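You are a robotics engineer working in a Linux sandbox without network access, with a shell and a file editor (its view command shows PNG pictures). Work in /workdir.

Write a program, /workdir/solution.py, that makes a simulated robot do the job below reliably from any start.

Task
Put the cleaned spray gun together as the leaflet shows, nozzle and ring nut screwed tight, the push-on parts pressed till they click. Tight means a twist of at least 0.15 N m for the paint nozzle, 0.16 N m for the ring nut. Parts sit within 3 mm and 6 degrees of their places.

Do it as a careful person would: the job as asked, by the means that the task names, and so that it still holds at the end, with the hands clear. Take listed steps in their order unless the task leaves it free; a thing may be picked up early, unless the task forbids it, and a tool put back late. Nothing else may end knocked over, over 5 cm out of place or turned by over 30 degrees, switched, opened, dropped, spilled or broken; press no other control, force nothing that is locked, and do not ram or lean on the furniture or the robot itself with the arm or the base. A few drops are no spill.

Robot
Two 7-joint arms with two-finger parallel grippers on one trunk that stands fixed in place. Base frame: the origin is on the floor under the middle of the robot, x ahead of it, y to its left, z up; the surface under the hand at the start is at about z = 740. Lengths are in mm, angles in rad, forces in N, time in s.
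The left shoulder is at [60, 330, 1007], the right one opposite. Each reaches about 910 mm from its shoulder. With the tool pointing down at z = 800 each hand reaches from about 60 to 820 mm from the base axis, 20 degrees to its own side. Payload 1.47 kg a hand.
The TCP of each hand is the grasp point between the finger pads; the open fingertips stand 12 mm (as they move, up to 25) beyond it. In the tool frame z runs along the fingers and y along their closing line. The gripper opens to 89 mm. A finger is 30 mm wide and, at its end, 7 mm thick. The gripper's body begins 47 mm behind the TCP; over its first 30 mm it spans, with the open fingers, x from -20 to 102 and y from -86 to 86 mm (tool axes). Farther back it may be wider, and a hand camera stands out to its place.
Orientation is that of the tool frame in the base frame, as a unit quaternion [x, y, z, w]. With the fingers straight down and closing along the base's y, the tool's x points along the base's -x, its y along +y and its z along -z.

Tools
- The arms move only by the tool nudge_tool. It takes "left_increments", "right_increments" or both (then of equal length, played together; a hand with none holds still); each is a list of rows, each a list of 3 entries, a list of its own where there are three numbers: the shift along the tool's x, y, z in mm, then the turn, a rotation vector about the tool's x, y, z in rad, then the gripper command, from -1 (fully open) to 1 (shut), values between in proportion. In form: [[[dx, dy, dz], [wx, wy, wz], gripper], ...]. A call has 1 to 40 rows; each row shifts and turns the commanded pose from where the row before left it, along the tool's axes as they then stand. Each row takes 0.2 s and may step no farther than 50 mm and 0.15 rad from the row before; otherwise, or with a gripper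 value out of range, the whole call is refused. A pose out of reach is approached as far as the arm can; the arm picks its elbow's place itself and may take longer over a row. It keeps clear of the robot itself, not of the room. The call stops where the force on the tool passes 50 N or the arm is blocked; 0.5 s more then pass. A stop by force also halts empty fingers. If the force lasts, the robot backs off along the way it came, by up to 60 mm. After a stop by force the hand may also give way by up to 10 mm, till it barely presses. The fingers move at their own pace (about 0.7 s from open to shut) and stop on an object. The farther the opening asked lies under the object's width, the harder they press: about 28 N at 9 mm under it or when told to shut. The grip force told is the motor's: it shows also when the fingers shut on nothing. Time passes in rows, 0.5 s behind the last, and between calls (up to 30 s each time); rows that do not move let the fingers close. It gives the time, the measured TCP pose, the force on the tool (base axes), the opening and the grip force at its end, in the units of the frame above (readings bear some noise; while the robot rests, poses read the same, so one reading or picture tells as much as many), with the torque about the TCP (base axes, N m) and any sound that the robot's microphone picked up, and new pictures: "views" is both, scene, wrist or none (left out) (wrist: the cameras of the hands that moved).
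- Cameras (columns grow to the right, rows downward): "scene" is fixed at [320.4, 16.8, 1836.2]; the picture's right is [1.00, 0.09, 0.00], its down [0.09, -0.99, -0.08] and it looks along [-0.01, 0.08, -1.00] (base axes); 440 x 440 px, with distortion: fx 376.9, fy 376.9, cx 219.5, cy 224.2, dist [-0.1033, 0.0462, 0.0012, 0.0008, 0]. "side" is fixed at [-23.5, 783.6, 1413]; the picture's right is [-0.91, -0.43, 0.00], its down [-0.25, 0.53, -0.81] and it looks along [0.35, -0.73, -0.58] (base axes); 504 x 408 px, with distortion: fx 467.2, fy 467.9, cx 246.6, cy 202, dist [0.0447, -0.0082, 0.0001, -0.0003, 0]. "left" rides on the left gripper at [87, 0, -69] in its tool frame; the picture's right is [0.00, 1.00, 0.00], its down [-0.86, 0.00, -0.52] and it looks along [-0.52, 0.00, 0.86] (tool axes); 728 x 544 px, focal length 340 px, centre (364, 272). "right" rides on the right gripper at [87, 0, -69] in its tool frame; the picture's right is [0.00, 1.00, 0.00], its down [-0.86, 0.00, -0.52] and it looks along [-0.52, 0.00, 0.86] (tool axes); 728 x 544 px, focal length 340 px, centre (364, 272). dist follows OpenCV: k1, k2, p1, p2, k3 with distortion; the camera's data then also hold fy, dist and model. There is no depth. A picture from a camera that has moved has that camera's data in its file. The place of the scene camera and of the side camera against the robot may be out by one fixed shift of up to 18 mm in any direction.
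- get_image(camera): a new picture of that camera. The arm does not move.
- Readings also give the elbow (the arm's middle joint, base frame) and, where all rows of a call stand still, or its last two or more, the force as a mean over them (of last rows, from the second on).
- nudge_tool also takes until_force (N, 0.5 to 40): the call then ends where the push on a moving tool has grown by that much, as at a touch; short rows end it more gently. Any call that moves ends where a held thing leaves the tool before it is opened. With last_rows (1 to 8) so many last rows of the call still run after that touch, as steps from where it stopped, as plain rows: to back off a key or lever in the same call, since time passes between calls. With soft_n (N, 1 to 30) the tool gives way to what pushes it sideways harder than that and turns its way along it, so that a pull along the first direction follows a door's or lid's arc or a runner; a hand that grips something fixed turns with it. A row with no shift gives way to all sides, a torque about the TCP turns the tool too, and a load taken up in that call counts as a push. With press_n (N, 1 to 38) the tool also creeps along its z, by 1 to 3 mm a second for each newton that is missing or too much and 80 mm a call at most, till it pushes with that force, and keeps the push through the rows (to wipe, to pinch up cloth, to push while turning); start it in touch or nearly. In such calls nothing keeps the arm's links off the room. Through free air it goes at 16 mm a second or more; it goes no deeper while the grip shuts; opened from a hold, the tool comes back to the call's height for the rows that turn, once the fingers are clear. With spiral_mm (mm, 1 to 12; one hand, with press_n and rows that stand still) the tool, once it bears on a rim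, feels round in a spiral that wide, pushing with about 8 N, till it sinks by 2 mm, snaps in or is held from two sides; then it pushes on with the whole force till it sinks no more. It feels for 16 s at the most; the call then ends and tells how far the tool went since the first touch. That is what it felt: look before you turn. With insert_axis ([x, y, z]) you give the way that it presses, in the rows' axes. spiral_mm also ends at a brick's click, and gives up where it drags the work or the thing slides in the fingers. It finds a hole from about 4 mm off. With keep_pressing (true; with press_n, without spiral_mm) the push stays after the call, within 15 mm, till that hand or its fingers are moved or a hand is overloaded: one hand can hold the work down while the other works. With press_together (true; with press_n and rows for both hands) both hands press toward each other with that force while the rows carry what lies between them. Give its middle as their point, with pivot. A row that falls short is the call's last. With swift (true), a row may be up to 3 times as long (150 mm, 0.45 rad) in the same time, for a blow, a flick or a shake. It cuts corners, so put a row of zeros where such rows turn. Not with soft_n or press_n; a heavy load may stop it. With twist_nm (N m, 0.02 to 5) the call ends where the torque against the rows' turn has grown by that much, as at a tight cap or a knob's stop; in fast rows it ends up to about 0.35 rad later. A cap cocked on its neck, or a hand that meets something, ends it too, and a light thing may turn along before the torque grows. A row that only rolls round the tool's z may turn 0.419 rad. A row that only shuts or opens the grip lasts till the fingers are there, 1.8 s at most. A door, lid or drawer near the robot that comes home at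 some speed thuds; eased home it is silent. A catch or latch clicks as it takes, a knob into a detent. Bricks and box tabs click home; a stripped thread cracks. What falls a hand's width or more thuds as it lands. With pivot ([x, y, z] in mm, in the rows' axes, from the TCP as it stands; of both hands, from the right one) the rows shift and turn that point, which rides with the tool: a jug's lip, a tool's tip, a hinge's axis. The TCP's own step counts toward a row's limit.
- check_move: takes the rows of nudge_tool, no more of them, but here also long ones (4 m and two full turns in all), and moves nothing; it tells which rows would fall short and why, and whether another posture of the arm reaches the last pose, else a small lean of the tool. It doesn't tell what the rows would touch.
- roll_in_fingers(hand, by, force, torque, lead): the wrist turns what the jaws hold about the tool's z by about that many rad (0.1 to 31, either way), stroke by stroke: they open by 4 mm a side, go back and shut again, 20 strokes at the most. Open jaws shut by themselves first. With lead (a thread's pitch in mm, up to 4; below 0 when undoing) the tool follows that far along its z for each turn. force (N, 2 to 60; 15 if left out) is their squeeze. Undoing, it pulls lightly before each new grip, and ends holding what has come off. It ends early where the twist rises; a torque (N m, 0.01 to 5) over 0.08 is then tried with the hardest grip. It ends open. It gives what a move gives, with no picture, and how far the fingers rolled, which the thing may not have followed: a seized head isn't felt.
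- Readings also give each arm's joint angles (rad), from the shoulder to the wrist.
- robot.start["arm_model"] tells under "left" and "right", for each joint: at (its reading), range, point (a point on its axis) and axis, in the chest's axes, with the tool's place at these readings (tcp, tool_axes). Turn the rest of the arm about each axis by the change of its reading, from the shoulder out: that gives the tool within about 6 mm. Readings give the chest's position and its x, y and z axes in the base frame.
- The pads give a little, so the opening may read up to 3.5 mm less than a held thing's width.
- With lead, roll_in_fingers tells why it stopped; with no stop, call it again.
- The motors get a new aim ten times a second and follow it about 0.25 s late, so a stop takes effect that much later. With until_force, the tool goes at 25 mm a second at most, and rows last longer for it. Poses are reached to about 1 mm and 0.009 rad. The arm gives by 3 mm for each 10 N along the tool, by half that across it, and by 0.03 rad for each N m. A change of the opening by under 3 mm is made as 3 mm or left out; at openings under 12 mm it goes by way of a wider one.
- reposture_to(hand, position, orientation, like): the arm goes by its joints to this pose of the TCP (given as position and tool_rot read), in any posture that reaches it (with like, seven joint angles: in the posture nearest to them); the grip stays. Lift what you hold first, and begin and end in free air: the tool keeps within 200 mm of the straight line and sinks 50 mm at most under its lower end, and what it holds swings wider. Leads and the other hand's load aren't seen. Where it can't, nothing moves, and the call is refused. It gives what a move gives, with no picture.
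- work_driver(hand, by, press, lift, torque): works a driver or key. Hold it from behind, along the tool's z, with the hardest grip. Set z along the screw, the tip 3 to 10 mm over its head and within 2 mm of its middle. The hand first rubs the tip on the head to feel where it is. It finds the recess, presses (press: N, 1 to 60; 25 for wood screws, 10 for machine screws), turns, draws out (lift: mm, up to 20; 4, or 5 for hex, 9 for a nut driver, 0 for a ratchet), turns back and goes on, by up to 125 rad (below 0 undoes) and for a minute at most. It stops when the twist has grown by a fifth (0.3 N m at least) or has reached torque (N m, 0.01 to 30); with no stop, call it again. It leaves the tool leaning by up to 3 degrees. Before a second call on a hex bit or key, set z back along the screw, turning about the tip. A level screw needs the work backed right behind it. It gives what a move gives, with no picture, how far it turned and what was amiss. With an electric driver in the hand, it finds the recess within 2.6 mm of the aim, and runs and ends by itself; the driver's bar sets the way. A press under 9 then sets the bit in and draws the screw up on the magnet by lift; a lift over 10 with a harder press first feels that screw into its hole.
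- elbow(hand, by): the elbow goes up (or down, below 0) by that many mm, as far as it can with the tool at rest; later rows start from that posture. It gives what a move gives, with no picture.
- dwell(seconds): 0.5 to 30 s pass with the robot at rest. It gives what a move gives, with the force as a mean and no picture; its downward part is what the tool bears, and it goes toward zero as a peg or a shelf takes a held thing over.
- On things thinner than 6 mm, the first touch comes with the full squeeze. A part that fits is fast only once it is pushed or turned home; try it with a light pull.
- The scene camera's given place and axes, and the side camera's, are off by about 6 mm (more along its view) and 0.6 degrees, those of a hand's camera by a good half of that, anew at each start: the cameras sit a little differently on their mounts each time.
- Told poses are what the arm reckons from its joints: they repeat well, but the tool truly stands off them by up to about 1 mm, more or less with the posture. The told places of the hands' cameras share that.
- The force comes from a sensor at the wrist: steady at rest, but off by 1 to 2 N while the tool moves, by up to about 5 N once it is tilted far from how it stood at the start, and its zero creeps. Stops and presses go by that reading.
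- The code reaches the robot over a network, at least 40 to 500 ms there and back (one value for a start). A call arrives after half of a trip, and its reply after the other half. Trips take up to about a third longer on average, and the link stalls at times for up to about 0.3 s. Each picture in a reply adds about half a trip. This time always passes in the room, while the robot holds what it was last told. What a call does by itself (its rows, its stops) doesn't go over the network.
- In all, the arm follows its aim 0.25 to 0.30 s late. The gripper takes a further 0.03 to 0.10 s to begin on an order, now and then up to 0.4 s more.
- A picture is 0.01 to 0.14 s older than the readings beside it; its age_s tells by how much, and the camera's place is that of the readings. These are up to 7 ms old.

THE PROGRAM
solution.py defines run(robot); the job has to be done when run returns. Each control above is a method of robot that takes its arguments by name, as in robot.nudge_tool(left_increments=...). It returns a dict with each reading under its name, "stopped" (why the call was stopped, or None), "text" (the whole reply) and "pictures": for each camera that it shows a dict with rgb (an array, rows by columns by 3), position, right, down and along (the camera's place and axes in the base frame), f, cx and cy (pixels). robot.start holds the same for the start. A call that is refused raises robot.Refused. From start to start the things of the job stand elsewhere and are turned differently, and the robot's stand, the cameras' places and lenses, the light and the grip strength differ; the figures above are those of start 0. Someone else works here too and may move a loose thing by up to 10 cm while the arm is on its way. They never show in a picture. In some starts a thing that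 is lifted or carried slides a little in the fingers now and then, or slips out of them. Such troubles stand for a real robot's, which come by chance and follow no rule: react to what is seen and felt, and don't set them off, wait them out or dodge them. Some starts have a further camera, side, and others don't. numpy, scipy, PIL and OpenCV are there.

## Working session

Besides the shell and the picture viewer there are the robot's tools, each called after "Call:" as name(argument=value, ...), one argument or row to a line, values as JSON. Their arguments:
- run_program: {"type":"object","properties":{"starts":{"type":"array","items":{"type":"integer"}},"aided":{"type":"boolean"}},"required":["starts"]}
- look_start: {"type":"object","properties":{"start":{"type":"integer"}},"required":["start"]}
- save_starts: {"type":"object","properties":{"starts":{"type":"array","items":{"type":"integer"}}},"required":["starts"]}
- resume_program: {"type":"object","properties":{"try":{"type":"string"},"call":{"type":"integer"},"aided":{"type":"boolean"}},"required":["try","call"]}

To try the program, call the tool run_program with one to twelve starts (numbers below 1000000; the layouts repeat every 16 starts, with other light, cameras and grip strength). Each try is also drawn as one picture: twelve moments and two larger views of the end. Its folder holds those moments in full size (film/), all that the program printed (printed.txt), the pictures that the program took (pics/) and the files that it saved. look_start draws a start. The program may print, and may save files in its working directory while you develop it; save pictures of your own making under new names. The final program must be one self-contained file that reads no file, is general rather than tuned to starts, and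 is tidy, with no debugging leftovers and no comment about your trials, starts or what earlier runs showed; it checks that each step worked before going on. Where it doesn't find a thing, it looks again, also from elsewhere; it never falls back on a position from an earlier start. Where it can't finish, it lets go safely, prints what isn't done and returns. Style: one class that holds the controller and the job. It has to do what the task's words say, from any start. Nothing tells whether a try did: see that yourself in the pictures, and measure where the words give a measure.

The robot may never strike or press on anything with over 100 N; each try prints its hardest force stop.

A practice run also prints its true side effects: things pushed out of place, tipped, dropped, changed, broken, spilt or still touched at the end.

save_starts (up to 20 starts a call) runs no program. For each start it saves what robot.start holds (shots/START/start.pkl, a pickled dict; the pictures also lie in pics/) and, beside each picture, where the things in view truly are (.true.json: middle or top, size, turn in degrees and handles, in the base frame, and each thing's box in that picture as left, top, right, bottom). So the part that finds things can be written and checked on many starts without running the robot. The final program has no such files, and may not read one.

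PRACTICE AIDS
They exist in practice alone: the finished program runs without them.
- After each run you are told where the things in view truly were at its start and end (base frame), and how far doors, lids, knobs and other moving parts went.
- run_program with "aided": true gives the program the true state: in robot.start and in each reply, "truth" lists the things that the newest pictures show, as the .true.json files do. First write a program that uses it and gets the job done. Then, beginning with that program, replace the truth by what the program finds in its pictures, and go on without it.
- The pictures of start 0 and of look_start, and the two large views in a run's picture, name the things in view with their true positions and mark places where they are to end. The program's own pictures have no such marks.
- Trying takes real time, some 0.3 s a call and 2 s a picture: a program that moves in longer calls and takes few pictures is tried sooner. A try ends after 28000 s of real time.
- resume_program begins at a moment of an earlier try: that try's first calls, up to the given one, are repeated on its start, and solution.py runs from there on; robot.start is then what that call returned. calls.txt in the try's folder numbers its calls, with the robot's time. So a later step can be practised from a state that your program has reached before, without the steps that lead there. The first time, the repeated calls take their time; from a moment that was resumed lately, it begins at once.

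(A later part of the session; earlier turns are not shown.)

```bash
cd /workdir; cat src/e_controller.py src/f_bench.py src/g_finding.py
```

```text
class Hold(NamedTuple):
    """A part in the fingers; poses are in the tool frame."""
    name: str
    pose: np.ndarray
    seen: np.ndarray    # as a picture alone gives it, less surely along the line of sight
    score: float        # how well that picture agreed


class Setback(Exception):
    """A step didn't work out."""


class Assembler:
    """Drives both arms and puts the spray gun together."""

    def __init__(self, robot):
        self.robot = robot
        self.reading = dict(robot.start)
        self.arm_model = robot.start["arm_model"]
        self.bias = {hand: np.zeros(3) for hand in HANDS}
        self.aim = {hand: self.tool(hand) for hand in HANDS}
        self.opening = {hand: OPEN for hand in HANDS}
        self.correction = {hand: np.eye(4) for hand in HANDS}
        self.offset = {hand: np.zeros(3) for hand in HANDS}
        self.parked = set()
        self.hand = "left"      # the hand at work
        self.hold = None
        self.clicked = False
        self.gun = None
        self.leaflet = []
        self.loose = {}         # poses of the parts on the bench
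        self.strayed = {}       # where the missing ones were last known
        self.misses = []        # the places at which parts have been missed of late
        self.fitted = {}        # poses of the parts on the gun
        self.done = []

    # ------------------------------------------------------------ readings

    def call(self, name, **arguments):
        reply = getattr(self.robot, name)(**arguments)
        self.reading.update(reply)
        self.clicked |= any(sound in str(reply.get("heard")) for sound in ("snap", "click"))
        return reply

    def tool(self, hand):
        turn = Rotation.from_quat(self.reading[hand + "_tool_rot"]).as_rotvec()
        return frame(self.reading[hand + "_position"] + self.bias[hand], turn)

    def width(self, hand):
        return self.reading[hand + "_grip_width"]

    def force(self, hand):
        return np.array(self.reading[hand + "_contact_force"])

    def look(self, hand):
        """A view from the hand's camera, whose pose also gives the best reading of the tool's."""
        picture = self.call("get_image", camera=hand)["pictures"][hand]
        view = make_view(picture, self.offset[hand], self.correction[hand], self.width(hand))
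        self.aim[hand] = view["tool"]
        self.bias[hand] = view["tool"][:3, 3] - self.reading[hand + "_position"]
        return view

    # ------------------------------------------------------------ motion

    def bearing(self, hand, tool):
        """The direction from the shoulder to the wrist."""
        x, y, _ = apply(tool, (0, 0, -247)) - self.arm_model[hand]["point"][0]
        return np.arctan2(y, x)

    def grip_command(self, hand):
        return float(np.clip(1 - 2 * self.opening[hand] / OPEN, -1, 1))

    def path(self, hand, waypoints, step, turn_step):
        """Poses through the waypoints, turning the way round that keeps the wrist off its stop."""
        wrist = np.sign(self.arm_model[hand]["axis"][6][2]) * self.reading[hand + "_joint angles"][6]
        poses = [self.aim[hand]]
        for goal in waypoints:
            start = poses[-1]
            (lean0, azimuth0), (lean1, azimuth1) = lean_and_azimuth(start), lean_and_azimuth(goal)
            swept = wrap(self.bearing(hand, goal) - self.bearing(hand, start))
            turn = wrap(azimuth1 - azimuth0)
            if abs(turn) > 0.3:
                turn = wrap(wrist + turn - swept) - wrist + swept
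            wrist += turn - swept
            shift = goal[:3, 3] - start[:3, 3]
            count = int(np.ceil(max(norm(shift) / step, (abs(turn) + norm(lean1 - lean0)) / turn_step, 0.5)))
            poses += [frame(start[:3, 3] + t * shift, lean0 + t * (lean1 - lean0))
                      @ pointing_down((0, 0, 0), azimuth0 + t * turn) for t in np.arange(1, count + 1) / count]
            if count > 2 and goal is not waypoints[-1]:
                poses.append(goal)
        return poses

    def rows(self, hand, poses):
        changes = [inv(a) @ b for a, b in zip(poses, poses[1:])]
        return [[change[:3, 3].tolist(), turn_of(change).tolist(), self.grip_command(hand)] for change in changes]

    def reachable(self, hand, waypoints):
        rows = self.rows(hand, self.path(hand, waypoints, 150.0, 0.5))
        try:
            return "every row is in reach" in self.robot.check_move(**{hand + "_increments": rows})["text"]
        except self.robot.Refused:
            return False

    def move(self, hand, waypoints, step=45.0, **options):
        """Go through the waypoints; tells whether the hand got to the last."""
        self.parked.discard(hand)
        rows = self.rows(hand, self.path(hand, waypoints, step, 0.14))
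        for first in range(0, len(rows), 40):
            reply = self.call("nudge_tool", **{hand + "_increments": rows[first:first + 40]}, **options)
            if reply["stopped"]:
                break
        goal, tool = waypoints[-1], self.tool(hand)
        miss = inv(goal) @ tool
        arrived = not reply["stopped"] and norm(miss[:3, 3]) < 6 and norm(turn_of(miss)) < 0.04
        self.aim[hand] = goal if arrived else tool
        return arrived

    def shift(self, hand, by):
        """One step of the commanded pose, which the hand needn't follow; tells whether it ran to its end."""
        poses = self.aim[hand], shifted(self.aim[hand], by)
        stopped = self.call("nudge_tool", **{hand + "_increments": self.rows(hand, poses)})["stopped"]
        self.aim[hand] = self.tool(hand) if stopped else poses[1]
        return not stopped

    def grip(self, hand, width):
        self.opening[hand] = width
        self.call("nudge_tool", **{hand + "_increments": self.rows(hand, [np.eye(4)] * 2)})
        return self.width(hand)

    def reposture(self, hand, position, lean=0.0):
        """Go by the joints to a pose high over the table, with the elbow up and the wrist mid-range."""
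        goal = pointing_down(position, 0.0, lean)
        sense = np.sign(self.arm_model[hand]["axis"][0][2])
        like = [sense * self.bearing(hand, goal), -0.7, 0.0, 2.4, 0.0, 1.2, 0.0]
        self.call("reposture_to", hand=hand, position=list(map(float, position)), like=like,
                  orientation=Rotation.from_matrix(goal[:3, :3]).as_quat().tolist())
        self.aim[hand] = self.tool(hand)
        self.parked.discard(hand)

    def park(self, hand):
        if hand not in self.parked:
            self.move(hand, [raised(self.aim[hand], 1070)])
            self.reposture(hand, (380, 420 if hand == "left" else -400, 1090))
            self.parked.add(hand)

    # ------------------------------------------------------------ the gun

    def find_gun(self, view):
        guesses = [frame(spot, yaw * UP) @ frame((0, y, 0)) for spot in teal_spots(view)
                   for yaw in radians([0, -15, 15, -30, 30]) for y in (-50, 0, 50)]
        return stand_on_table(GUN + GUN_REST, guesses, view)

    def find_leaflet(self, view):
        """Find the leaflet that stands behind the gun, to keep clear of it."""
        guesses = [self.gun @ frame((x, y, 0), yaw * UP) for x in (120, 180, 240) for y in range(-150, 101, 50)
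                   for yaw in radians(np.arange(-24, 25, 4))]
        pose, score = stand_on_table(LEAFLET, guesses, view)
        self.leaflet = placed(LEAFLET_ROOM, pose) if score > 0.3 else []

    def calibrate(self, hand):
        """Look at the gun from round about, to learn where it stands and how the camera sits on its mount."""
        sightings = []
        ahead = self.bearing(hand, pointing_down(self.gun[:3, 3], 0))
        goals = [pointing_down(self.gun[:3, 3] + (0, y, 215), 0, LOOKING) for y in (-110, 110)]
        goals += [pointing_down(self.gun[:3, 3] + 195 * UP, ahead + azimuth, lean) @ frame((40 * lean, 0, 0)) for
                  azimuth, lean in radians([(0, 0), (60, 25), (120, 0), (120, 25), (-60, 25), (-120, 0), (-120, 25)])]
        for goal in goals:
            self.move(hand, [goal])
            view = self.look(hand)
            pose = slide(GUN, self.gun, view, 24, cover=placed(GUN_REST, self.gun))[0]
            pose = fit(GUN, pose, [view], (10, 10, 10, 0.03, 0.03, 0.03), placed(GUN_REST, pose),
                       (6, 4, 3, 2, 1.5, 1.5))
            if support(GUN, pose, [view], placed(GUN_REST, pose))[0] > 0.35:
                sightings.append((view["told"], inv(view["pose"]) @ pose))
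        if len(sightings) < 4:
            raise Setback("the gun isn't seen clearly")
        self.correction[hand], gun = hand_eye(sightings, self.gun)
        return gun

    # ------------------------------------------------------------ finding the parts

    def cover(self, without=None):
        """What may hide a part."""
        shape = placed(GUN + GUN_REST[1:] + HOLDERS, self.gun)
        for name, pose in {**self.loose, **self.fitted}.items():
            if name != without:
                shape += placed(PARTS[name].shape, pose)
        return shape

    def resting_poses(self, name, pose):
        """Yield poses near one in which a part may rest, each with the tilt that it leaves open."""
        middle, axis = middle_of(name, pose), pose[:3, 2]

        def set_along(direction):
            return frame(middle, swing(axis, direction * np.sign(axis @ direction))) @ shifted(pose, -middle)

        if name in IN_HOLDER:
            home = self.gun @ IN_HOLDER[name]
            miss = middle_of(name, home) - middle
            if norm(miss) < 8 and abs(axis @ home[:3, 2]) > 0.97:
                yield shifted(set_along(home[:3, 2]), miss * UP), 0.03 if name == "cup gasket" else 0.005
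                return
        for way, tilt in [(set_along(UP), 0.001)] * int(abs(axis[2]) > 0.8) + [(pose, 0.1)]:
            gap = distances(packed(self.floor()), apply(way, skin(name)), 10).min()
            if abs(gap) < 7:
                yield shifted(way, -gap * UP), tilt

    def locate(self, name, pose, views):
        """The pose of a part that lies about as given, and the views' support for it, less if it couldn't rest so."""
        shape, cover, floor = PARTS[name].shape, self.cover(name), packed(self.floor())
        if name == "air cap":
            pose = max(spun(pose, 10)[:18], key=lambda turned_pose: support(shape[1:], turned_pose, views)[0])
        pose = fit(shape, pose, views, (4, 4, 1, 0.1, 0.1, 0.15), cover, (4, 3, 2))
        found = []
        for resting, tilt in self.resting_poses(name, pose):
            resting = fit(shape, resting, views, (4, 4, 0.1, tilt, tilt, 0.1), cover, (3, 2, 1.5))
            doubt = 0 if tilt < 0.1 else 0.03 * (abs(resting[2, 2]) > 0.8) + 0.12 * (not rests(name, resting, floor))
            found.append((resting, support(shape, resting, views, cover)[0] - doubt))
        if not found:
            pose = fit(shape, pose, views, (4, 4, 4, 0.15, 0.15, 0.15), cover)
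            found.append((pose, support(shape, pose, views, cover)[0] - 0.1))
        return max(found, key=lambda item: item[1])

    def spots(self, names, views):
        """For each part, the places on the bench at which the views agree best on its colour."""
        grid = np.stack(np.meshgrid(np.arange(-228, 350, 3.0), np.arange(-398, 560, 3.0), 16), -1)[:, :, 0]
        points = apply(self.gun, grid.reshape(-1, 3))
        cover = hull(self.cover(), 2) + placed(SCREWS + NEIGHBOURS, self.gun) + self.leaflet
        votes, voters = np.zeros((len(names), len(points))), np.full(len(points), 0.3)
        for view in views:
            weights = 1 - norm(points[:, :2] - view["pose"][:2, 3], axis=1) / 330
            near = np.flatnonzero(weights > 0)
            pixels = project(view, points[near])[0]
            seen = in_sight(view, onto_level(view, pixels, self.gun[2, 3] + 2), cover, 20)
            near, pixels = near[seen], pixels[seen]
            voters[near] += weights[near]
            votes[:, near] += weights[near] * [tinted(view, name, pixels) for name in names]
        found = {}
        for name, shares in zip(names, votes / voters):
            size = max(PARTS[name].width, (PARTS[name].width + length_of(name)) / 2)
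            shares = cv2.GaussianBlur(shares.reshape(grid.shape[:2]) ** 2, (0, 0), size / 9)
            least = max(0.004, shares.max() * (0.02 if TINTS[name] is GREY else 0.1))
            peaks = np.flatnonzero((shares == cv2.dilate(shares, np.ones((11, 11)))) & (shares > least))
            found[name] = points[peaks[np.argsort(-shares.ravel()[peaks])[:8]]]
        return found

    def guesses(self, name, spot):
        """The poses in which a part may lie about a spot."""
        floor, poses = packed(self.floor()), []
        for attitude in attitudes(name):
            pose = shifted(attitude, spot - apply(attitude, skin(name))[:, 2].min() * UP)
            for _ in range(3):
                pose = shifted(pose, -distances(floor, apply(pose, skin(name)), 30).min() * UP)
            poses.append(pose)
        return poses

    def recognise(self, name, guesses, views):
        """How well the nearest views show a part near one of the guesses, in outline and colour, and its pose."""
        shape, middle = PARTS[name].shape, middle_of(name, guesses[0])
        cover = [solid for solid in self.cover(name) if distances(packed([solid]), middle[None], 110)[0] < 110]
        around = middle + surface([block((-12, -12, 12), (12, 12, 13))], 12)
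        views = sorted(views, key=lambda view: norm(view["pose"][:2, 3] - middle[:2])
                       + 300 * (1 - in_sight(view, around, cover, 30).mean()))[:3]
        swept = [sweep(shape[:1], guess, views, 10 + length_of(name) / 8, cover) for guess in guesses]
        others = packed(self.obstacles(name)[len(hull(GUN[:4])):])
        found = [(0.0, guesses[0])]
        for guess, _ in sorted(swept, key=lambda item: -item[1])[:3] + swept[:1]:
            pose, score = self.locate(name, guess, views)
            pose = right_way_round(name, pose, views)
            if distances(others, apply(pose, skin(name)), 1).min() > -3:
                found.append((score + overlap(name, pose, views, cover) / 2 + 0.04 * (pose[2, 2] > 0.8), pose))
        return max(found, key=lambda item: item[0])

    def overlook(self, hand, point):
        """A view of the bench from high over a point, or as near to that as the arm and the leaflet allow."""
        x, y, _ = self.gun[:3, 3]
        eye = np.clip(point[0], 322, x + 190), np.clip(point[1], y - 330, y + 400), TABLE_HEIGHT + 320
        tool = pointing_down((0, 0, 0), 0, np.interp(eye[0], (322, 400), (0, LOOKING)))
        self.travel(hand, shifted(tool, eye - (tool @ MOUNT)[:3, 3]))
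        if self.opening[hand] < OPEN:
            self.grip(hand, OPEN)
        view = self.look(hand)
        table = apply(self.gun, list(product(range(-220, 150, 12), range(-390, 440, 12), [0])))
        view["tints"] = tints(view, table[in_sight(view, table, placed(GUN + GUN_REST + MATS, self.gun))])
        return view

    def miss(self, name, pose):
        """Note that a part isn't where it was thought to be."""
        self.loose.pop(name, None)
        self.strayed[name] = pose
        self.misses.append((name, middle_of(name, pose)))

    def times_missed(self, name, pose):
        return sum(other == name and norm(place - middle_of(name, pose)) < 12 for other, place in self.misses)

    def watch(self, view, point):
        """See that the loose parts round a point are still in their places."""
        moved = []
        for name, pose in self.loose.items():
            near = norm(middle_of(name, pose) - point) < 200
            if near and not self.times_missed(name, pose):
                cover = self.cover(name)
                if in_sight(view, apply(pose, skin(name)), cover, 30).mean() > 0.6:
                    score = slide(PARTS[name].shape, pose, view, 4, cover=cover)[1]
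                    print('   watch', name, '%.2f' % score)
                    moved += [name] * int(score < 0.3)
        for name in moved:
            self.miss(name, self.loose[name])
        if moved:
            raise Setback("something has been moved")

    def identify(self, views):
        """Find missing parts in some views; parts of one colour share out the places so that they suit best."""
        def candidate(name, guesses):
            score, pose = self.recognise(name, guesses, views)
            print('   candidate', name, '%.2f' % score, middle_of(name, pose) - self.gun[:3, 3], pose[:3, 2])
            return score - 0.08 * self.times_missed(name, pose), name, pose

        def merit(choice):
            places = [middle_of(name, pose) for _, name, pose in choice if pose is not None]
            return sum(score for score, _, _ in choice) - sum(norm(a - b) < 20 for a, b in combinations(places, 2))

        def accept(choice):
            for _, name, pose in choice:
                if pose is not None:
                    self.loose[name] = pose
                    del self.strayed[name]

        unmoved = [candidate(name, [pose]) for name, pose in self.strayed.items() if pose is not None]
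        accept([item for item in unmoved if item[0] > 0.8])
        for grey in (False, True):
            names = [name for name in self.strayed if (TINTS[name] is GREY) == grey]
            spots = self.spots(names, views) if names else {}
            for tint in dict.fromkeys(TINTS[name] for name in names):
                options = [[(0.45, name, None)] + [item for item in unmoved if item[1] == name]
                           + [candidate(name, self.guesses(name, spot)) for spot in spots[name]]
                           for name in names if TINTS[name] == tint]
                accept(max(product(*options), key=merit))

    def lookouts(self):
        """Yield lists of points to look down from: round the last known places, then over the whole bench."""
        if all(pose is not None for pose in self.strayed.values()):
            yield [middle_of(name, pose) + offset for name, pose in self.strayed.items()
                   for offset in ((80, 0, 0), (-50, 80, 0), (-50, -80, 0))]
        yield apply(self.gun, list(product((120, -110), (400, 250, 100, -80, -250), [0])))
        yield apply(self.gun, list(product((190, 10, -170), (330, 170, 10, -160, -330), [0])))

    def search(self):
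        """Look for the missing parts, ever more widely."""
        for points in self.lookouts():
            if not self.strayed:
                return
            order = sorted(points, key=lambda point: point[1], reverse=self.hand == "left")
            self.identify([self.overlook("left" if point[1] > 120 else "right" if point[1] < -120 else self.hand, point)
                           for point in order])
```

```bash
cd /workdir; cat src/h_planning.py src/j_job.py src/z_run.py
```

```text
    # ------------------------------------------------------------ planning

    def floor(self):
        return placed(TABLE + MATS + HOLDERS + GUN_REST[:1], self.gun)

    def obstacles(self, without=None):
        shape = placed(hull(GUN[:4]) + GUN_REST[1:] + NEIGHBOURS, self.gun) + self.leaflet
        for name, pose in {**self.loose, **self.fitted}.items():
            if name != without:
                shape += placed(hull(PARTS[name].shape), pose)
        return shape

    def awkwardness(self, hand, tool):
        """A cost for a leaning tool, a wrist near its stop and a reach across to the other side."""
        lean = lean_of(tool)
        twist = np.degrees(abs(wrap(lean_and_azimuth(tool)[1] - self.bearing(hand, tool))))
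        across = tool[1, 3] * (-1 if hand == "left" else 1)
        return lean / 12 + (lean / 35) ** 2 + twist / 300 + (max(twist - 110, 0) / 25) ** 2 + max(across + 50, 0) / 150

    def seatings(self, hand, name, held):
        """Yield (cost, tool pose) for letting go of a held part on the gun, cheapest first."""
        part = PARTS[name]
        seat = self.gun @ part.seat @ frame((0, 0, part.short))
        poses = [seat, seat @ frame(turn=(0, 0, np.pi))] if name == "air cap" else spun(seat)
        tools = [pose @ inv(held) for pose in poses]
        solids = packed(self.obstacles(name) + self.floor())

        def cost(tool):
            way = [shifted(tool, back * seat[:3, 2]) for back in (5, part.lead + 15)] + [backed(tool, RETREAT)]
            return crowding(clearance(solids, way, part.width + 8)), tool

        return cheapest([(self.awkwardness(hand, tool), tool) for tool in tools if lean_of(tool) < 100], cost)

    def free_spot(self, name):
        """A level place on the bench with room all round."""
        spots = apply(self.gun, [(x, y, 0) for x in range(-160, 121, 20) for y in range(-180, 401, 20)])
        circle = np.array([(np.cos(a), np.sin(a), 0) for a in np.arange(0, 6.2, 0.52)]) * (length_of(name) / 2 + 25)
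        around = (spots[:, None] + circle + 40 * UP).reshape(-1, 3)
        heights = 40 - distances(packed(self.floor()), around, 45).reshape(len(spots), -1)
        room = distances(packed(self.obstacles(name) + placed(HOLDERS, self.gun)), spots + 20 * UP, 90)
        best = (room - 50 * np.ptp(heights, axis=1) - 0.03 * norm(spots - self.gun[:3, 3], axis=1)).argmax()
        return spots[best] + heights[best].max() * UP

    def layings(self, hand, name, held, spot):
        """Yield (cost, tool pose) for setting a held part down at a spot, as near to its seat's bearing as may be."""
        part = PARTS[name]
        radius, length = norm(skin(name)[:, :2], axis=1).max(), length_of(name)
        poses = [frame(spot + radius * UP, (0, 0, yaw)) @ frame(turn=(np.pi / 2, 0, 0)) @ frame(-length / 2 * UP)
                 for yaw in radians(np.arange(0, 360, 45))] if name not in RUBBER else []
        poses += [frame(spot)] if length < 3 * radius else []
        options = []
        for pose in poses:
            turn = angle_between(pose[:3, 2], (self.gun @ part.seat)[:3, 2])
            tools = [turned_pose @ inv(held) for turned_pose in spun(pose)]
            options += [(self.awkwardness(hand, tool) + 2 * turn, tool) for tool in tools if tool[2, 2] < -0.45]
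        solids, floor = packed(self.obstacles(name)), packed(self.floor())

        def cost(tool):
            if clearance(floor, [shifted(tool, UP)], part.width + 6) < 0:
                return np.inf, None
            return crowding(clearance(solids, [tool, backed(tool, RETREAT)], part.width + 10)), tool

        return cheapest(options, cost)

    def grasps(self, name, direct):
        """Yield (cost, (hand, grasp, hold, goal)) for a loose part, best first; goal: on the gun if direct."""
        part, pose = PARTS[name], self.loose[name]
        shape = self.obstacles(name)
        solids, floor, everything = packed(shape), packed(self.floor()), packed(shape + self.floor())
        middle, spot = middle_of(name, pose)[None], None if direct else self.free_spot(name)

        @lru_cache(None)
        def onward(hand, slant, index):
            held = holds(name, slant)[0][index]
            goals = self.seatings(hand, name, held) if direct else self.layings(hand, name, held, spot)
            return next(goals, (np.inf, None))

        def cost(option):
            hand, slant, turned_pose = option
            index = firmest_hold(name, turned_pose, slant, everything, direct)
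            if index is None:
                return np.inf, None
            held, firmness = holds(name, slant)[0][index], holds(name, slant)[1][index]
            tool = turned_pose @ inv(held)
            hover = backed(tool, HOVER)
            way = [backed(tool, by) for by in (0, 20, 40)] + [shifted(hover, up * UP) for up in (0, 40, 80, 140)]
            way += [shifted(tool, up * UP) for up in (25, 60, 100)]
            extra = crowding(clearance(solids, way, part.width + 10))
            if extra == np.inf or clearance(floor, [backed(tool, 4)], part.width + 10) < 1:
                return np.inf, None
            extra += 8 * (1 - firmness) + 3 * hidden(shape, middle, (hover @ MOUNT)[:3, 3])[0]
            return extra + onward(hand, slant, index)[0], (hand, tool, held, onward(hand, slant, index)[1])

        options = []
        for way_up in [pose, reversed_pose(name, pose)] if name in REVERSIBLE else [pose]:
            for slant in range(-90, 91, 15) if direct else range(-180, 180, 15):
                for turned_pose in spun(way_up):
                    tool = turned_pose @ inv(holds(name, slant)[0][0])
                    if lean_of(tool) < 50:
                        options += [(self.awkwardness(hand, tool), (hand, slant, turned_pose)) for hand in HANDS]
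        return cheapest(options, cost)

    def plan_pick(self, name):
        """The hand, its pose and its hold for taking a part, and whether that hold can put it on the gun."""
        for direct, limit in ((True, 16), (False, 30), (True, 40)):
            for cost, (hand, tool, held, goal) in islice(self.grasps(name, direct), 25):
                if cost > limit:
                    break
                self.take_over(hand)
                hover = backed(tool, HOVER)
                if self.reachable(hand, [raised(hover, HIGH), hover, tool, raised(tool, HIGH), raised(goal, HIGH), goal]):
                    return hand, tool, held, direct
        raise Setback("there is no way to take it")

    def route(self, hand, goal):
        """Waypoints to a goal, by the lowest height at which the hand and its load clear everything."""
        start, hold = self.aim[hand], self.hold
        solids = packed(self.obstacles() + self.floor())
        load = apply(hold.pose, surface(PARTS[hold.name].shape, 6)) if hold else np.zeros((1, 3))

        def room(tool):
            return clearance(solids, [tool], self.width(hand), distances(solids, apply(tool, load), 15).min())

        needed = min(room(start), room(goal)) - 1
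        for height in TABLE_HEIGHT + np.arange(135, 340, 25):
            waypoints = [raised(start, height), raised(goal, height), goal]
            if all(room(tool) >= needed for tool in self.path(hand, waypoints, 25, 0.2)):
                break
        return waypoints

    def take_over(self, hand):
        """Give the work to a hand, and get the other out of its way."""
        self.park(HANDS[hand == "left"])
        self.hand = hand

    def go(self, hand, waypoints):
        """Move through free air, slowly with a rubber ring."""
        if not self.move(hand, waypoints, 15 if self.hold and self.hold.name in RUBBER else 40):
            raise Setback("the hand didn't get there")

    def travel(self, hand, goal):
        self.take_over(hand)
        self.go(hand, self.route(hand, goal))

    # ------------------------------------------------------------ the job

    def set_up(self):
        """Find the gun, learn how both cameras sit, and look the bench over."""
        self.take_over("left")
        self.grip("left", OPEN)
        for position in ((420, 100), (420, -50), (420, 300), (520, 100)):
            self.reposture("left", (*position, 1060), LOOKING)
            view = self.look("left")
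            self.gun, score = self.find_gun(view)
            if score > 0.3:
                break
        else:
            raise Setback("the gun isn't in sight")
        for hand in HANDS:
            self.take_over(hand)
            self.go(hand, [pointing_down(self.gun[:3, 3] + 320 * UP, 0)])
            gun = self.calibrate(hand)
            if hand == "left":
                self.gun = gun
                self.find_leaflet(dict(view, pose=view["told"] @ self.correction[hand]))
            else:
                self.offset[hand] = self.gun[:3, 3] - gun[:3, 3]
        self.strayed = {name: self.gun @ IN_HOLDER[name] if name in IN_HOLDER else None for name in PARTS}
        self.search()

    def find(self, name):
        """Make sure of a part's whereabouts; one that was last seen over its seat may have dropped onto it."""
        part, last = PARTS[name], self.strayed.get(name)
        if last is not None and norm((inv(self.gun @ part.seat) @ last)[:2, 3]) < 15:
            self.travel(self.hand, backed(self.over_seat(self.hand, name, length_of(name), OPEN), RETREAT))
            self.grip(self.hand, OPEN)
            with suppress(Setback):
                return self.check_seat(name, self.look(self.hand), leeway_of(name))
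        self.search()
        if name not in self.loose:
            raise Setback("it isn't to be found")

    def regroup(self, name):
        """After a setback: see whether the hand still has the part, and lift it clear."""
        hand = self.hand
        try:
            view = self.look(hand)
            if self.hold:
                self.held_in(view)
        except Setback:
            self.grip(hand, max(self.width(hand), PARTS[name].width) + 9)
        if not self.hold and self.aim[hand][2, 3] < HIGH:
            self.move(hand, [backed(self.aim[hand], 30)], 15)

    def mount(self, name):
        """Get one part onto the gun and fast, trying anew after each setback."""
        self.misses.clear()
        setback = None
        for _ in range(ATTEMPTS):
            try:
                if name not in self.fitted and not self.hold:
                    self.find(name)
                if name not in self.fitted and not self.hold and not self.pick(name):
                    self.lay_down(self.hand)
                    continue
                if name not in self.fitted:
                    self.put_on(self.hand)
                self.make_fast(self.hand, name)
                return
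            except Setback as error:
                setback = error
                print('SETBACK', name, error)
                self.regroup(name)
        raise Setback(f"{name}: {setback}")

    def stand_clear(self):
        """Set down what is still held and take both hands away."""
        if self.hold:
            try:
                self.lay_down(self.hand)
            except Setback:
                self.regroup(self.hold.name if self.hold else next(iter(PARTS)))
        for hand in (self.hand, HANDS[self.hand == "left"]):
            self.park(hand)

    def assemble(self):
        try:
            self.set_up()
            for name in PARTS:
                self.mount(name)
                self.done.append(name)
            print("The spray gun is put together.")
        except (Setback, self.robot.Refused) as error:
            print(f"Stopped ({error}). Not done: {', '.join(name for name in PARTS if name not in self.done)}.")
        self.stand_clear()


def run(robot):
    Assembler(robot).assemble()
```

```bash
cd /workdir; cat src/i_handling.py; for i in 5 6 7 8; do echo "--- g$i"; cat tmp/g$i.py; done
```

```text
    # ------------------------------------------------------------ taking and holding

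    def pick(self, name):
        """Take a loose part; tells whether the hold is one that can put it on the gun."""
        part = PARTS[name]
        hand, tool, held, direct = self.plan_pick(name)
        pose = planned = self.loose[name] = tool @ held
        views = [self.overlook(hand, middle_of(name, pose))]
        self.watch(views[0], pose[:3, 3])
        self.grip(hand, part.width + 10)
        for back in (HOVER, 25):
            self.go(hand, self.route(hand, backed(tool, back)) if back == HOVER else [backed(tool, back)])
            views.append(self.look(hand))
            self.watch(views[-1], pose[:3, 3])
            self.loose[name] = self.locate(name, pose, views)[0]
            tool, pose = onto(pose, self.loose[name]) @ tool, self.loose[name]
            if norm(pose[:3, 3] - planned[:3, 3]) > 5 or angle_between(pose[:3, 2], planned[:3, 2]) > 0.15:
                raise Setback("it doesn't lie as planned")
        if not self.move(hand, [tool], 4, until_force=3):
            self.miss(name, pose)
            raise Setback("the fingers met something")
        self.close_on(hand, name)
        self.go(hand, [shifted(self.aim[hand], 40 * UP)])
        self.held_in(self.look(hand))
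        return direct

    def close_on(self, hand, name):
        """Grip a part and see how it sits, while the floor still vouches for its height."""
        part = PARTS[name]
        expected = inv(self.tool(hand)) @ self.loose[name]
        for width in RUBBER[name][:1] if name in RUBBER else (part.width - 3, 0):
            self.grip(hand, width)
        view = self.look(hand)
        middle, axis = apply(expected, np.mean(part.zone) * UP) * (1, 0, 1), expected[:3, 2]
        expected = frame(middle, swing(axis, axis * (1, 0, 1))) @ frame(turn=turn_of(expected))
        expected = expected @ frame(-np.mean(part.zone) * UP)
        cover = self.cover(name)
        pose = fit(part.shape, view["tool"] @ expected, [view], (1, 0.5, 0.05, 0.005, 0.005, 0.02), cover,
                   axes=view["tool"][:3, :3])
        pose = inv(view["tool"]) @ pose
        self.hold = Hold(name, pose, *self.in_fingers(name, pose, view, cover))
        del self.loose[name]
        self.held_in(view)

    def in_fingers(self, name, guess, view, cover=()):
        """A held part's pose in the tool frame as one view gives it, and the view's support for that."""
        shape, axes = PARTS[name].shape, view["tool"][:3, :3]
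        spin = 0.1 if name == "air cap" else 0.02
        pose = slide(shape, view["tool"] @ guess, view, 10, axes[:, 0], cover)[0]
        pose = fit(shape, pose, [view], (3, 0.5, 3, 0.01, 0.15, spin), cover, (5, 4, 3, 2, 1.5, 1.5), axes,
                   view["tool"] @ guess)
        return inv(view["tool"]) @ pose, support(shape, pose, [view], cover)[0]

    def held_in(self, view):
        """Where the held part is; follows it if it has slid in the fingers, and gives it up if it has left them."""
        hold, width = self.hold, self.width(self.hand)
        name, part, cover = hold.name, PARTS[hold.name], self.cover(hold.name)
        seen, score = self.in_fingers(name, hold.seen, view, cover)
        if score < 0.0:
            grip = apply(hold.seen, np.mean(part.zone) * UP)
            guesses = [frame(grip + (x, 0, z), (0, turn, 0)) @ frame(-grip) @ hold.seen
                       for x in (-8, 0, 8) for z in (-8, 0, 8, 16) for turn in radians(np.arange(-75, 76, 15))]
            slid = [slide(part.shape, view["tool"] @ guess, view, 14, view["tool"][:3, 0], cover) for guess in guesses]
            fits = [self.in_fingers(name, inv(view["tool"]) @ pose, view, cover)
                    for pose, _ in sorted(slid, key=lambda item: -item[1])[:4]]
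            seen, score = max(fits + [(seen, score + 0.03)], key=lambda item: item[1])
        if width < part.width - 4 and name not in RUBBER or score < 0.55 * hold.score and name in RUBBER:
            self.hold = None
            self.miss(name, view["tool"] @ hold.pose)
            raise Setback("it isn't in the fingers")
        ends = np.outer((0, length_of(name)), UP)
        moved = apply(seen, ends) - apply(hold.seen, ends)
        sight = apply(seen, ends) - MOUNT[:3, 3]
        across = norm(np.cross(moved, sight), axis=1) / norm(sight, axis=1)
        if across.max() > 0.6 or norm(moved, axis=1).max() > 2.5 or angle_between(seen[:3, 2], hold.seen[:3, 2]) > 0.06:
            self.hold = Hold(name, seen @ inv(hold.seen) @ hold.pose, seen, hold.score)
        return view["tool"] @ self.hold.pose

    def let_go(self, hand):
        """Open the fingers and draw back; gives the pose in which the part was left."""
        name, pose = self.hold.name, self.tool(hand) @ self.hold.pose
        self.grip(hand, max(PARTS[name].width, self.width(hand)) + 9)
        self.hold, self.strayed[name] = None, pose
        self.move(hand, [backed(self.aim[hand], RETREAT)], 15)
        return pose

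    def lay_down(self, hand):
        """Set the held part down on a free spot."""
        name = self.hold.name
        spot = self.free_spot(name)
        ways = (tool for _, tool in islice(self.layings(hand, name, self.hold.pose, spot), 12)
                if self.reachable(hand, self.route(hand, tool)))
        tool = next(ways, frame(spot + 30 * UP) @ frame(turn=turn_of(self.aim[hand])))
        self.travel(hand, shifted(tool, 25 * UP))
        pose = self.held_in(self.look(hand))
        gap = min(apply(pose, skin(name))[:, 2].min() - spot[2], 60)
        self.move(hand, [shifted(self.aim[hand], -(gap + (-1 if name in RUBBER else 15)) * UP)], 1.5, until_force=3)
        self.let_go(hand)

    # ------------------------------------------------------------ putting on

    def seat_in(self, view, name, load):
        """The seat of a part as a view shows the gun; the stem's is wherever the spring has come to stand."""
        shape, cover = list(GUN), placed(GUN_REST, self.gun) + load
        for other, pose in self.fitted.items():
            if other == "suction tube":
                shape += placed(PARTS[other].shape, PARTS[other].seat)
            else:
                cover += placed(PARTS[other].shape, pose)
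        gun = fit(shape, self.gun, [view], (1, 1, 0.2, 0.002, 0.002, 0.002), cover, (4, 3, 2, 1.5))
        seat = gun @ PARTS[name].seat
        if name == "valve stem":
            top = apply(self.fitted["valve spring"], length_of("valve spring") * UP)
            seat = shifted(seat, (top - self.gun[:3, 3]) * (1, 1, 0))
        return seat

    def bring(self, hand):
        """Carry the held part to its seat's axis and line it up there; gives the seat."""
        name, part = self.hold.name, PARTS[self.hold.name]
        axis = (self.gun @ part.seat)[:3, 2]
        for _, tool in islice(self.seatings(hand, name, self.hold.pose), 12):
            goal = shifted(tool, (part.lead + 16 - part.short) * axis)
            if self.reachable(hand, self.route(hand, goal) + [tool]):
                break
        else:
            self.lay_down(hand)
            raise Setback("it can't be put on as it is held")
        planned = self.hold.pose
        self.travel(hand, goal)
        for _ in range(5):
            view = self.look(hand)
            pose = self.held_in(view)
            if angle_between(planned[:3, 2], self.hold.pose[:3, 2]) > 0.2:
                raise Setback("it has turned in the fingers")
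            seat = self.seat_in(view, name, placed(part.shape, pose))
            goal = seat @ frame((0, 0, part.lead + 4))
            correction = onto(pose, goal)
            if name == "air cap":
                yaw = wrap(turn_of(inv(goal) @ correction @ pose)[2], np.pi)
                correction = goal @ frame(turn=-yaw * UP) @ inv(goal) @ correction
            self.go(hand, [correction @ self.aim[hand]])
            if norm(goal[:3, 3] - pose[:3, 3]) < 1.0:
                break
        return seat

    def height(self, hand, seat):
        """How far the held part is over its seat."""
        return (inv(seat) @ self.tool(hand) @ self.hold.pose)[2, 3]

    def insert(self, hand, seat):
        """Lead the held part in till it bears, feeling for the way where it lands on a rim."""
        name, part, axis = self.hold.name, PARTS[self.hold.name], seat[:3, 2]
        depth = self.height(hand, seat) - (part.short if name in RUBBER else part.short - 2)
        self.move(hand, [shifted(self.aim[hand], -depth * axis)], 1.0, until_force=2.5)
        self.held_in(self.look(hand))
        if self.height(hand, seat) > part.guided and name not in RUBBER:
            self.call("nudge_tool", **{hand + "_increments": self.rows(hand, [np.eye(4)] * 3)}, press_n=10,
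                      spiral_mm=3, insert_axis=(-axis @ self.aim[hand][:3, :3]).tolist())
            self.held_in(self.look(hand))
        if self.height(hand, seat) > part.guided:
            self.move(hand, [shifted(self.aim[hand], (part.lead + 16 - self.height(hand, seat)) * axis)], 5)
            raise Setback("it doesn't go on")

    def push(self, hand, way, force):
        """Push along a direction, step by step, till a click or the force is reached, and ease off."""
        start, at, unloaded = self.aim[hand], self.tool(hand)[:3, 3], self.force(hand)
        gone = 0.0
        for _ in range(25):
            if self.clicked or (unloaded - self.force(hand)) @ way > force or gone > 9 or not self.shift(hand, 1.3 * way):
                break
            gone = (self.tool(hand)[:3, 3] - at) @ way
        self.move(hand, [shifted(start, (gone - 0.5) * way)], 5)

    def put_on(self, hand):
        """Put the held part on the gun and see that it sits there."""
        name = self.hold.name
        self.clicked = False
        seat = self.bring(hand)
        self.insert(hand, seat)
        if name in PUSH_ON and abs(seat[2, 2]) < 0.5:
            self.push(hand, -seat[:3, 2], 26)
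        self.let_go(hand)
        self.check_seat(name, self.look(hand), leeway_of(name))

    def check_seat(self, name, view, leeway):
        """See that a part is on its seat, or no more than the leeway over it; gives how far over it is."""
        part, cover = PARTS[name], self.cover(name)
        seat = self.seat_in(view, name, placed(part.shape, self.gun @ part.seat))
        play = 1.5 if name in ("air filter", "valve spring", "valve stem") else 0.4
        fits = []
        for height in np.arange(0, part.guided + 6, 3.0):
            guess = seat @ frame((0, 0, height))
            pose = fit(part.shape, guess, [view], (play, play, 3, 0.04, 0.04, 0.1), cover, axes=seat[:3, :3])
            fits.append((pose, support(part.shape, pose, [view], cover)[0] - 0.003 * height))
        pose, score = max(fits, key=lambda item: item[1])
        miss = inv(seat) @ pose
        height, tilt = middle_of(name, miss)[2] - length_of(name) / 2, np.degrees(angle_between(miss[:3, 2], UP))
        print('  seat', name, 'score %.2f height %.1f tilt %.1f' % (score, height, tilt), miss[:2, 3], 'yaw', np.degrees(turn_of(miss)[2]).round(1))
        self.fitted.pop(name, None)
        if score < 0.25 or not -2.5 < height < leeway or tilt > (8 if play > 1 else 5):
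            self.strayed[name] = pose
            raise Setback("it doesn't sit in its place")
        self.strayed.pop(name, None)
        self.fitted[name] = pose
        return height

    # ------------------------------------------------------------ making fast

    def over_seat(self, hand, name, height, width):
        """A tool pose whose fingers end at a height on the part's axis; beside a level axis they hang down."""
        seat = self.gun @ PARTS[name].seat
        point, axis = apply(seat, height * UP), seat[:3, 2]
        if axis[2] < 0.5:
            return pointing_down(point + 15 * axis + (fingertip(width) - 7) * UP, np.arctan2(axis[1], axis[0]))
        solids = packed(self.obstacles(name))
        tools = [pointing_down(point + fingertip(width) * UP, azimuth) for azimuth in radians(np.arange(0, 360, 15))]
        return min(tools, key=lambda tool: self.awkwardness(hand, tool)
                   + min(crowding(clearance(solids, [shifted(tool, 3 * UP)], width)), 99))

    def press(self, hand, name, width, force):
        """Press a part home with the fingers."""
        axis = (self.gun @ PARTS[name].seat)[:3, 2]
        tool = self.over_seat(hand, name, length_of(name) + PARTS[name].guided + 3, width)
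        self.grip(hand, width)
        self.travel(hand, tool)
        self.look(hand)
        self.move(hand, [tool, shifted(tool, -(PARTS[name].guided + 5) * axis)], 1.0, until_force=2.5)
        self.push(hand, -axis, force)
        self.move(hand, [shifted(self.aim[hand], 6 * axis)], 5)
        self.move(hand, [backed(self.aim[hand], RETREAT)], 15)
        self.grip(hand, max(width, PARTS[name].width + 9))

    def screw(self, hand, name):
        """Turn a threaded part down till it is tight."""
        part, pitch = PARTS[name], PITCH[name]
        height = (inv(self.gun @ part.seat) @ self.fitted[name])[2, 3]
        tool = self.over_seat(hand, name, height + max(part.ledge[0], 1.5), part.width + 14)
        tool = shifted(tool, (fingertip(part.width) - fingertip(part.width + 14)) * UP)
        self.grip(hand, part.width + 14)
        self.travel(hand, backed(tool, RETREAT))
        seat = self.seat_in(self.look(hand), name, [])
        self.go(hand, [shifted(tool, seat[:3, 3] - (self.gun @ part.seat)[:3, 3])])
        tight = False
        for _ in range(3):
            reply = self.call("roll_in_fingers", hand=hand, by=14, force=15, torque=TIGHT, lead=pitch)
            tight = "rose to the torque" in str(reply["stopped"])
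            if reply["stopped"]:
                break
        self.look(hand)
        self.opening[hand] = part.width + 14
        self.move(hand, [backed(self.aim[hand], RETREAT)], 15)
        if not tight:
            raise Setback("it doesn't get tight")

    def make_fast(self, hand, name):
        """Click, screw or smooth a part home, as its kind asks."""
        if name in PUSH_ON:
            if not self.clicked:
                self.press(hand, name, 0, 32)
            if not self.clicked:
                raise Setback("it doesn't click")
        elif name in PITCH:
            self.screw(hand, name)
        elif name == "cup gasket":
            self.press(hand, name, RUBBER[name][1], 5)
        else:
            return
        self.check_seat(name, self.look(hand), 2.0)
--- g5
exec(open('/workdir/tmp/full.py').read())
def run(robot):
    j=Full(robot)
    try:
        j.restore('/workdir/runs/028_start3/my/ck_sealpre.ck');j.reading=dict(robot.start);j.verbose=False
        n='nozzle seal';h='left';P=PARTS[n]
        def T(tag):
            j.look(h,'_'+tag.strip());t=j.true(n,False);print('   ',tag,'w',j.width(h),j.reading[h+'_grasp_force'],j.force(h),np.array(t['centre'])-j.tool(h)[:3,3],t['tilt'],t['yaw'],t['foot_top_z']);return t
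        tool=j.aim[h]
        for target in (0,13,18,22,25):
            print('TARGET',target)
            j.grip(h,31);j.move(h,[shifted(tool,5.5*UP)],1.5);t=T('up')
            for w in [target]+[w for w in (13,16.1,19.2,22.3,25.4,28.5,31.6) if w>target+2]:
                j.grip(h,w);t=T('w%d'%w)
                if t['foot_top_z'][1]<760.5: break
            j.grip(h,38);j.move(h,[tool],2);t=T('down')
            if t['tilt']>5: break
    except Exception: traceback.print_exc(file=sys.stdout)
--- g6
exec(open('/workdir/tmp/full.py').read())
def run(robot):
    j=Full(robot)
    try:
        j.restore('/workdir/runs/028_start3/my/ck_sealpre.ck');j.reading=dict(robot.start);j.verbose=False
        n='nozzle seal';h='left';P=PARTS[n]
        def T(tag):
            j.look(h,'_'+tag.strip());t=j.true(n,False);print('   ',tag,'w',j.width(h),j.reading[h+'_grasp_force'],np.array(t['centre'])-j.tool(h)[:3,3],t['tilt'],t['yaw'],t['foot_top_z']);return t
        tool=j.aim[h]
        j.grip(h,31);j.move(h,[shifted(tool,8*UP)],1.5);t=T('up')
        j.move(h,[shifted(tool,(45,0,8))],4);j.move(h,[shifted(tool,(45,0,-12))],1,until_force=2);T('set');j.grip(h,38)
        base=shifted(j.aim[h],1.0*UP);j.move(h,[base]);t=T('open');j.checkpoint('mat')
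        for w in (31,28,25,22,19,16,13,0,13,16.1,19.2,22.3,25.4,28.5,31.6,38): j.grip(h,w);T('curve%d'%w)
        for w in (28.5,27,25,22):
            t=T('before');p=np.array(t['centre'])-(1.6,0.1,0);p[2]=base[2,3];b=pointing_down(p,0);j.move(h,[b])
            j.grip(h,w);T('shut%d'%w);j.move(h,[shifted(b,5*UP)],1.5);t=T('up')
            for step in (5,15,30):
                if t['foot_top_z'][0]<747.5: break
                j.move(h,[shifted(b,(0,-60,5)),shifted(b,5*UP)],step);t=T('shaken%d'%step)
            j.move(h,[shifted(b,1*UP)],1.5);j.grip(h,38);j.move(h,[shifted(b,10*UP)])
    except Exception: traceback.print_exc(file=sys.stdout)
--- g7
exec(open('/workdir/tmp/full.py').read())
def run(robot):
    j=Full(robot)
    try:
        j.restore('/workdir/runs/028_start3/my/ck_sealpre.ck');j.reading=dict(robot.start);j.verbose=False
        n='nozzle seal';h='left';P=PARTS[n]
        def T(tag):
            j.look(h,'_'+tag.strip());t=j.true(n,False);print('   ',tag,'w',j.width(h),j.reading[h+'_grasp_force'],np.array(t['centre'])-j.tool(h)[:3,3],t['tilt'],t['yaw'],t['foot_top_z']);return t
        tool=shifted(j.aim[h],-6.5*UP);j.move(h,[tool],2)
        for i in range(4):
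            j.grip(h,31);T('shut');j.move(h,[shifted(tool,12*UP)],1.5);t=T('up')
            if t['foot_top_z'][0]>760: break
            j.grip(h,38);j.move(h,[tool],2)
        j.checkpoint('deep')
        for step in (5,15,30,45):
            j.move(h,[shifted(tool,(30,-90,12)),shifted(tool,12*UP)],step);t=T('shaken%d'%step)
        for w in (28,25,22,19,16,13,16.1,19.2,22.3,25.4,28.5):
            j.grip(h,w);t=T('w%d'%w)
            if t['foot_top_z'][0]<757: break
            j.call('dwell',seconds=3);T('later')
    except Exception: traceback.print_exc(file=sys.stdout)
--- g8
exec(open('/workdir/tmp/full.py').read())
def run(robot):
    j=Full(robot)
    try:
        j.restore('/workdir/runs/031_start3/my/ck_mat.ck');j.reading=dict(robot.start);j.verbose=False
        n='nozzle seal';h='left';P=PARTS[n]
        def T(tag):
            j.look(h,'_'+tag.strip());t=j.true(n,False);print('   ',tag,'w',j.width(h),j.reading[h+'_grasp_force'],j.force(h),np.array(t['centre'])-j.tool(h)[:3,3],t['tilt'],t['yaw'],t['foot_top_z']);return t
        b=shifted(j.aim[h],-0.6*UP);j.move(h,[b]);j.grip(h,W);T('shut');j.move(h,[shifted(b,10*UP)],1.5);T('up')
        for step in (15,40):
            j.move(h,[shifted(b,(0,-60,10)),shifted(b,10*UP)],step);t=T('shaken%d'%step)
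        off=np.array(t['centre'])-j.tool(h)[:3,3]-(1.65,0.1,-0.9)
        goal=pointing_down(j.gun[:3,3]+(0,0,176)-off,0)
        j.move(h,[raised(j.aim[h],960),raised(goal,960),goal],25);T('there');j.checkpoint('over')
        for z in range(174,148,-2):
            j.move(h,[shifted(goal,(z-176)*UP)],1);t=T('z%d'%z)
            if j.width(h)<10 or t['centre'][2]<880 or j.force(h)[2]>5: break
    except Exception: traceback.print_exc(file=sys.stdout)
W=14
```

```bash
cd /workdir; ls runs | tail -15; ./lg 033 220 | tail -30; ls runs/033_start3/my
```

```text
022_start28
022_start29
022_start30
022_start31
023_start3
024_start3
025_start3
026_start3
027_start3
028_start3
029_start3
030_start3
031_start3
032_start3
033_start3
    shut w 16.5 6.5 [-1.  -0.4  1.5] [  0.97  -0.   -21.51] 9 -90.0 [746.0, 755.0]
    up w 16.5 6.4 [-1.  -0.2 -0.1] [  1.25   0.98 -21.38] 9 -90.0 [756.0, 765.0]
    shaken15 w 16.5 6.1 [-0.8 -0.2 -0.1] [  1.49   0.74 -21.53] 9 -89.0 [756.0, 765.0]
    shaken40 w 16.5 6.0 [-1.1 -0.4  0.1] [  1.39   0.64 -21.13] 9 -90.0 [755.0, 764.0]
    there w 16.5 6.4 [-0.8 -0.5  0.3] [  1.64  -0.01 -21.09] 9 -90.0 [911.0, 921.0]
CHECKPOINT over 364 517.3
    z174 w 16.5 5.7 [-0.8 -0.4  0.1] [  1.63   0.12 -21.48] 9 -90.0 [910.0, 919.0]
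    z172 w 16.5 6.3 [-0.8 -0.3 -0.1] [  1.42   0.38 -21.32] 9 -90.0 [908.0, 917.0]
    z170 w 16.5 6.5 [-0.8 -0.2 -0.3] [  1.61   0.34 -21.15] 9 -90.0 [905.0, 915.0]
    z168 w 21.2 12.2 [-0.6 -0.5 -0.1] [  0.53   0.8  -23.78] 21 -90.0 [897.0, 914.0]
   >> nudge_tool stopped in row 1 (left hand): the held thing left the tool
move left False [473.63 -40.66 927.11] [ 0.04 -0.04  1.97] [-0.6 -0.2 -0.3]  stopped in row 1 (left hand): the held thing left the tool[0.503, 0.326, 0.258, 1.745, -0.094, 1.08, 0.792]
    z166 w 13.5 0.1 [-0.6 -0.2 -0.3] [  1.51  -0.18 -55.96] 23 -83.0 [863.0, 882.0]
097_shut.pkl
097_shut.png
098_up.pkl
098_up.png
099_shaken15.pkl
099_shaken15.png
100_shaken40.pkl
100_shaken40.png
101_there.pkl
101_there.png
102_z174.pkl
102_z174.png
103_z172.pkl
103_z172.png
104_z170.pkl
104_z170.png
105_z168.pkl
105_z168.png
106_z166.pkl
106_z166.png
ck_over.ck
```

```bash
cd /workdir; ./lg 031 200 | tail -60; cat tmp/ov.py | head -30; cat tmp/crop.py
```

```text
    up w 31.5 0.3 [  1.66   0.19 -22.33] 1 -90.0 [763.0, 768.0]
   >> nudge_tool STOP18
move left False [368.28 240.05 767.56] [ 0.06 -0.54  3.48] [-1.3 -0.2  0.5] {'until_force': 2} STOP18 [0.323, -0.037, -0.038, 2.768, -0.012, 0.421, 0.295]
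    set w 31.5 0.3 [  0.77   1.3  -23.21] 0 -90.0 [746.0, 750.0]
    open w 37.5 0.1 [  0.85   0.08 -24.19] 0 -90.0 [746.0, 750.0]
CHECKPOINT mat 352 500.7
    curve31 w 30.8 0.4 [  1.96   0.06 -24.3 ] 0 -90.0 [746.0, 750.0]
    curve28 w 28.5 0.4 [  1.97   0.06 -24.31] 0 -90.0 [746.0, 750.0]
    curve25 w 24.8 0.8 [  0.98   0.17 -24.52] 0 -90.0 [746.0, 750.0]
    curve22 w 21.5 1.4 [  1.1    0.17 -24.64] 0 -90.0 [746.0, 750.0]
    curve19 w 19.5 2.1 [  0.99   0.16 -24.23] 0 -90.0 [746.0, 750.0]
    curve16 w 17.2 4.0 [  1.1    0.16 -24.35] 0 -90.0 [746.0, 750.0]
    curve13 w 15.5 8.6 [  1.88   0.17 -24.42] 0 -90.0 [746.0, 750.0]
    curve0 w 14.8 28.1 [  1.98   0.18 -24.42] 0 -90.0 [746.0, 750.0]
    curve13 w 12.8 0.0 [  1.08   1.99 -26.91] 0 -90.0 [746.0, 750.0]
    curve16 w 16.0 0.0 [  1.31   0.84 -27.35] 0 -90.0 [746.0, 750.0]
    curve19 w 18.8 0.1 [  1.31   0.84 -27.35] 0 -90.0 [746.0, 750.0]
    curve22 w 22.0 0.0 [  1.31   0.83 -27.35] 0 -90.0 [746.0, 750.0]
    curve25 w 24.8 0.0 [  1.31   0.83 -27.35] 0 -90.0 [746.0, 750.0]
    curve28 w 28.8 0.0 [  1.31   0.83 -27.35] 0 -90.0 [746.0, 750.0]
    curve31 w 32.0 0.1 [  1.31   0.83 -27.35] 0 -90.0 [746.0, 750.0]
    curve38 w 38.0 0.1 [  1.31   0.84 -27.35] 0 -90.0 [746.0, 750.0]
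    before w 38.0 0.1 [  1.31   0.83 -27.35] 0 -90.0 [746.0, 750.0]
    shut28 w 28.5 1.4 [  2.52   0.17 -23.11] 0 -90.0 [746.0, 750.0]
    up w 28.0 0.0 [  1.49   0.88 -26.8 ] 0 -90.0 [746.0, 750.0]
    before w 38.0 0.0 [  1.11   1.1  -34.2 ] 0 -90.0 [746.0, 750.0]
    shut27 w 27.2 1.0 [  2.04   0.24 -24.34] 0 -91.0 [746.0, 750.0]
    up w 26.8 0.0 [  1.21  -0.12 -29.3 ] 0 -91.0 [746.0, 750.0]
    before w 38.0 0.1 [  1.97   0.2  -33.87] 0 -91.0 [746.0, 750.0]
    shut25 w 25.5 1.1 [  1.76   0.26 -24.67] 0 -91.0 [746.0, 750.0]
    up w 24.8 0.1 [  1.03   0.18 -28.22] 0 -91.0 [746.0, 750.0]
    before w 38.0 0.1 [  2.34   0.42 -34.44] 0 -91.0 [746.0, 750.0]
    shut22 w 22.5 1.7 [  1.02   0.17 -27.22] 0 -91.0 [746.0, 750.0]
    up w 22.0 0.3 [  1.25   0.33 -27.32] 0 -91.0 [746.0, 750.0]
# ov.py out cols size files...  : overlays of held part (green) and gun/fitted (cyan)
exec(open('/workdir/tmp/common.py').read())
out,cols,size=sys.argv[1],int(sys.argv[2]),int(sys.argv[3]);ims=[]
plain='plain' in sys.argv
for f in [a for a in sys.argv[4:] if a!='plain']:
    v=load(f);d=v['d'];n=f[:-4].split('_')[-1]
    try: n=full(n)
    except Exception: n=None
    if d['held']: n=d['held'][0];pose=v['tool']@d['held'][1]
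    elif n in d['loose']: pose=d['loose'][n]
    else: pose=d['fitted'].get(n,d['gun']@PARTS[n].seat)
    sh=placed(PARTS[n].shape,pose)
    im=overlay(v,sh,size=size,pad=1.9,label=f.split('/')[-1][:-4],gain=1.3,cover=[block((-9e3,)*3,(9e3,)*3)] if plain else ())
    ims.append(im)
tile(ims,cols,out)
import sys,cv2,numpy as np
# crop.py out cols scale file:x0,y0,x1,y1[:r] ...
out,cols,scale=sys.argv[1],int(sys.argv[2]),float(sys.argv[3])
ims=[]
for a in sys.argv[4:]:
    p=a.split(':'); p[0]=__import__('glob').glob(p[0])[0]; im=cv2.imread(p[0])
    if len(p)>2: im=im[::-1,::-1]
    x0,y0,x1,y1=map(int,p[1].split(','))
    im=cv2.resize(im[y0:y1,x0:x1],None,fx=scale,fy=scale,interpolation=cv2.INTER_CUBIC)
    cv2.putText(im,p[0].split('/')[-1][:-4],(5,18),0,0.55,(0,255,255),2)
    ims.append(im)
H=max(i.shape[0] for i in ims);W=max(i.shape[1] for i in ims)
ims=[cv2.copyMakeBorder(i,0,H-i.shape[0],0,W-i.shape[1],0) for i in ims]
while len(ims)%cols: ims.append(np.zeros_like(ims[0]))
cv2.imwrite(out,np.vstack([np.hstack(ims[i:i+cols]) for i in range(0,len(ims),cols)]))
```

```bash
cd /workdir; python3 tmp/crop.py tmp/o.png 3 2.2 "runs/033_start3/my/097*png:264,240,464,440" "runs/033_start3/my/098*png:264,240,464,440" "runs/033_start3/my/101*png:264,240,464,440" "runs/033_start3/my/104*png:264,240,464,440" "runs/033_start3/my/105*png:264,240,464,440" "runs/033_start3/my/106*png:264,140,464,340"
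```

```text
(no output)
```

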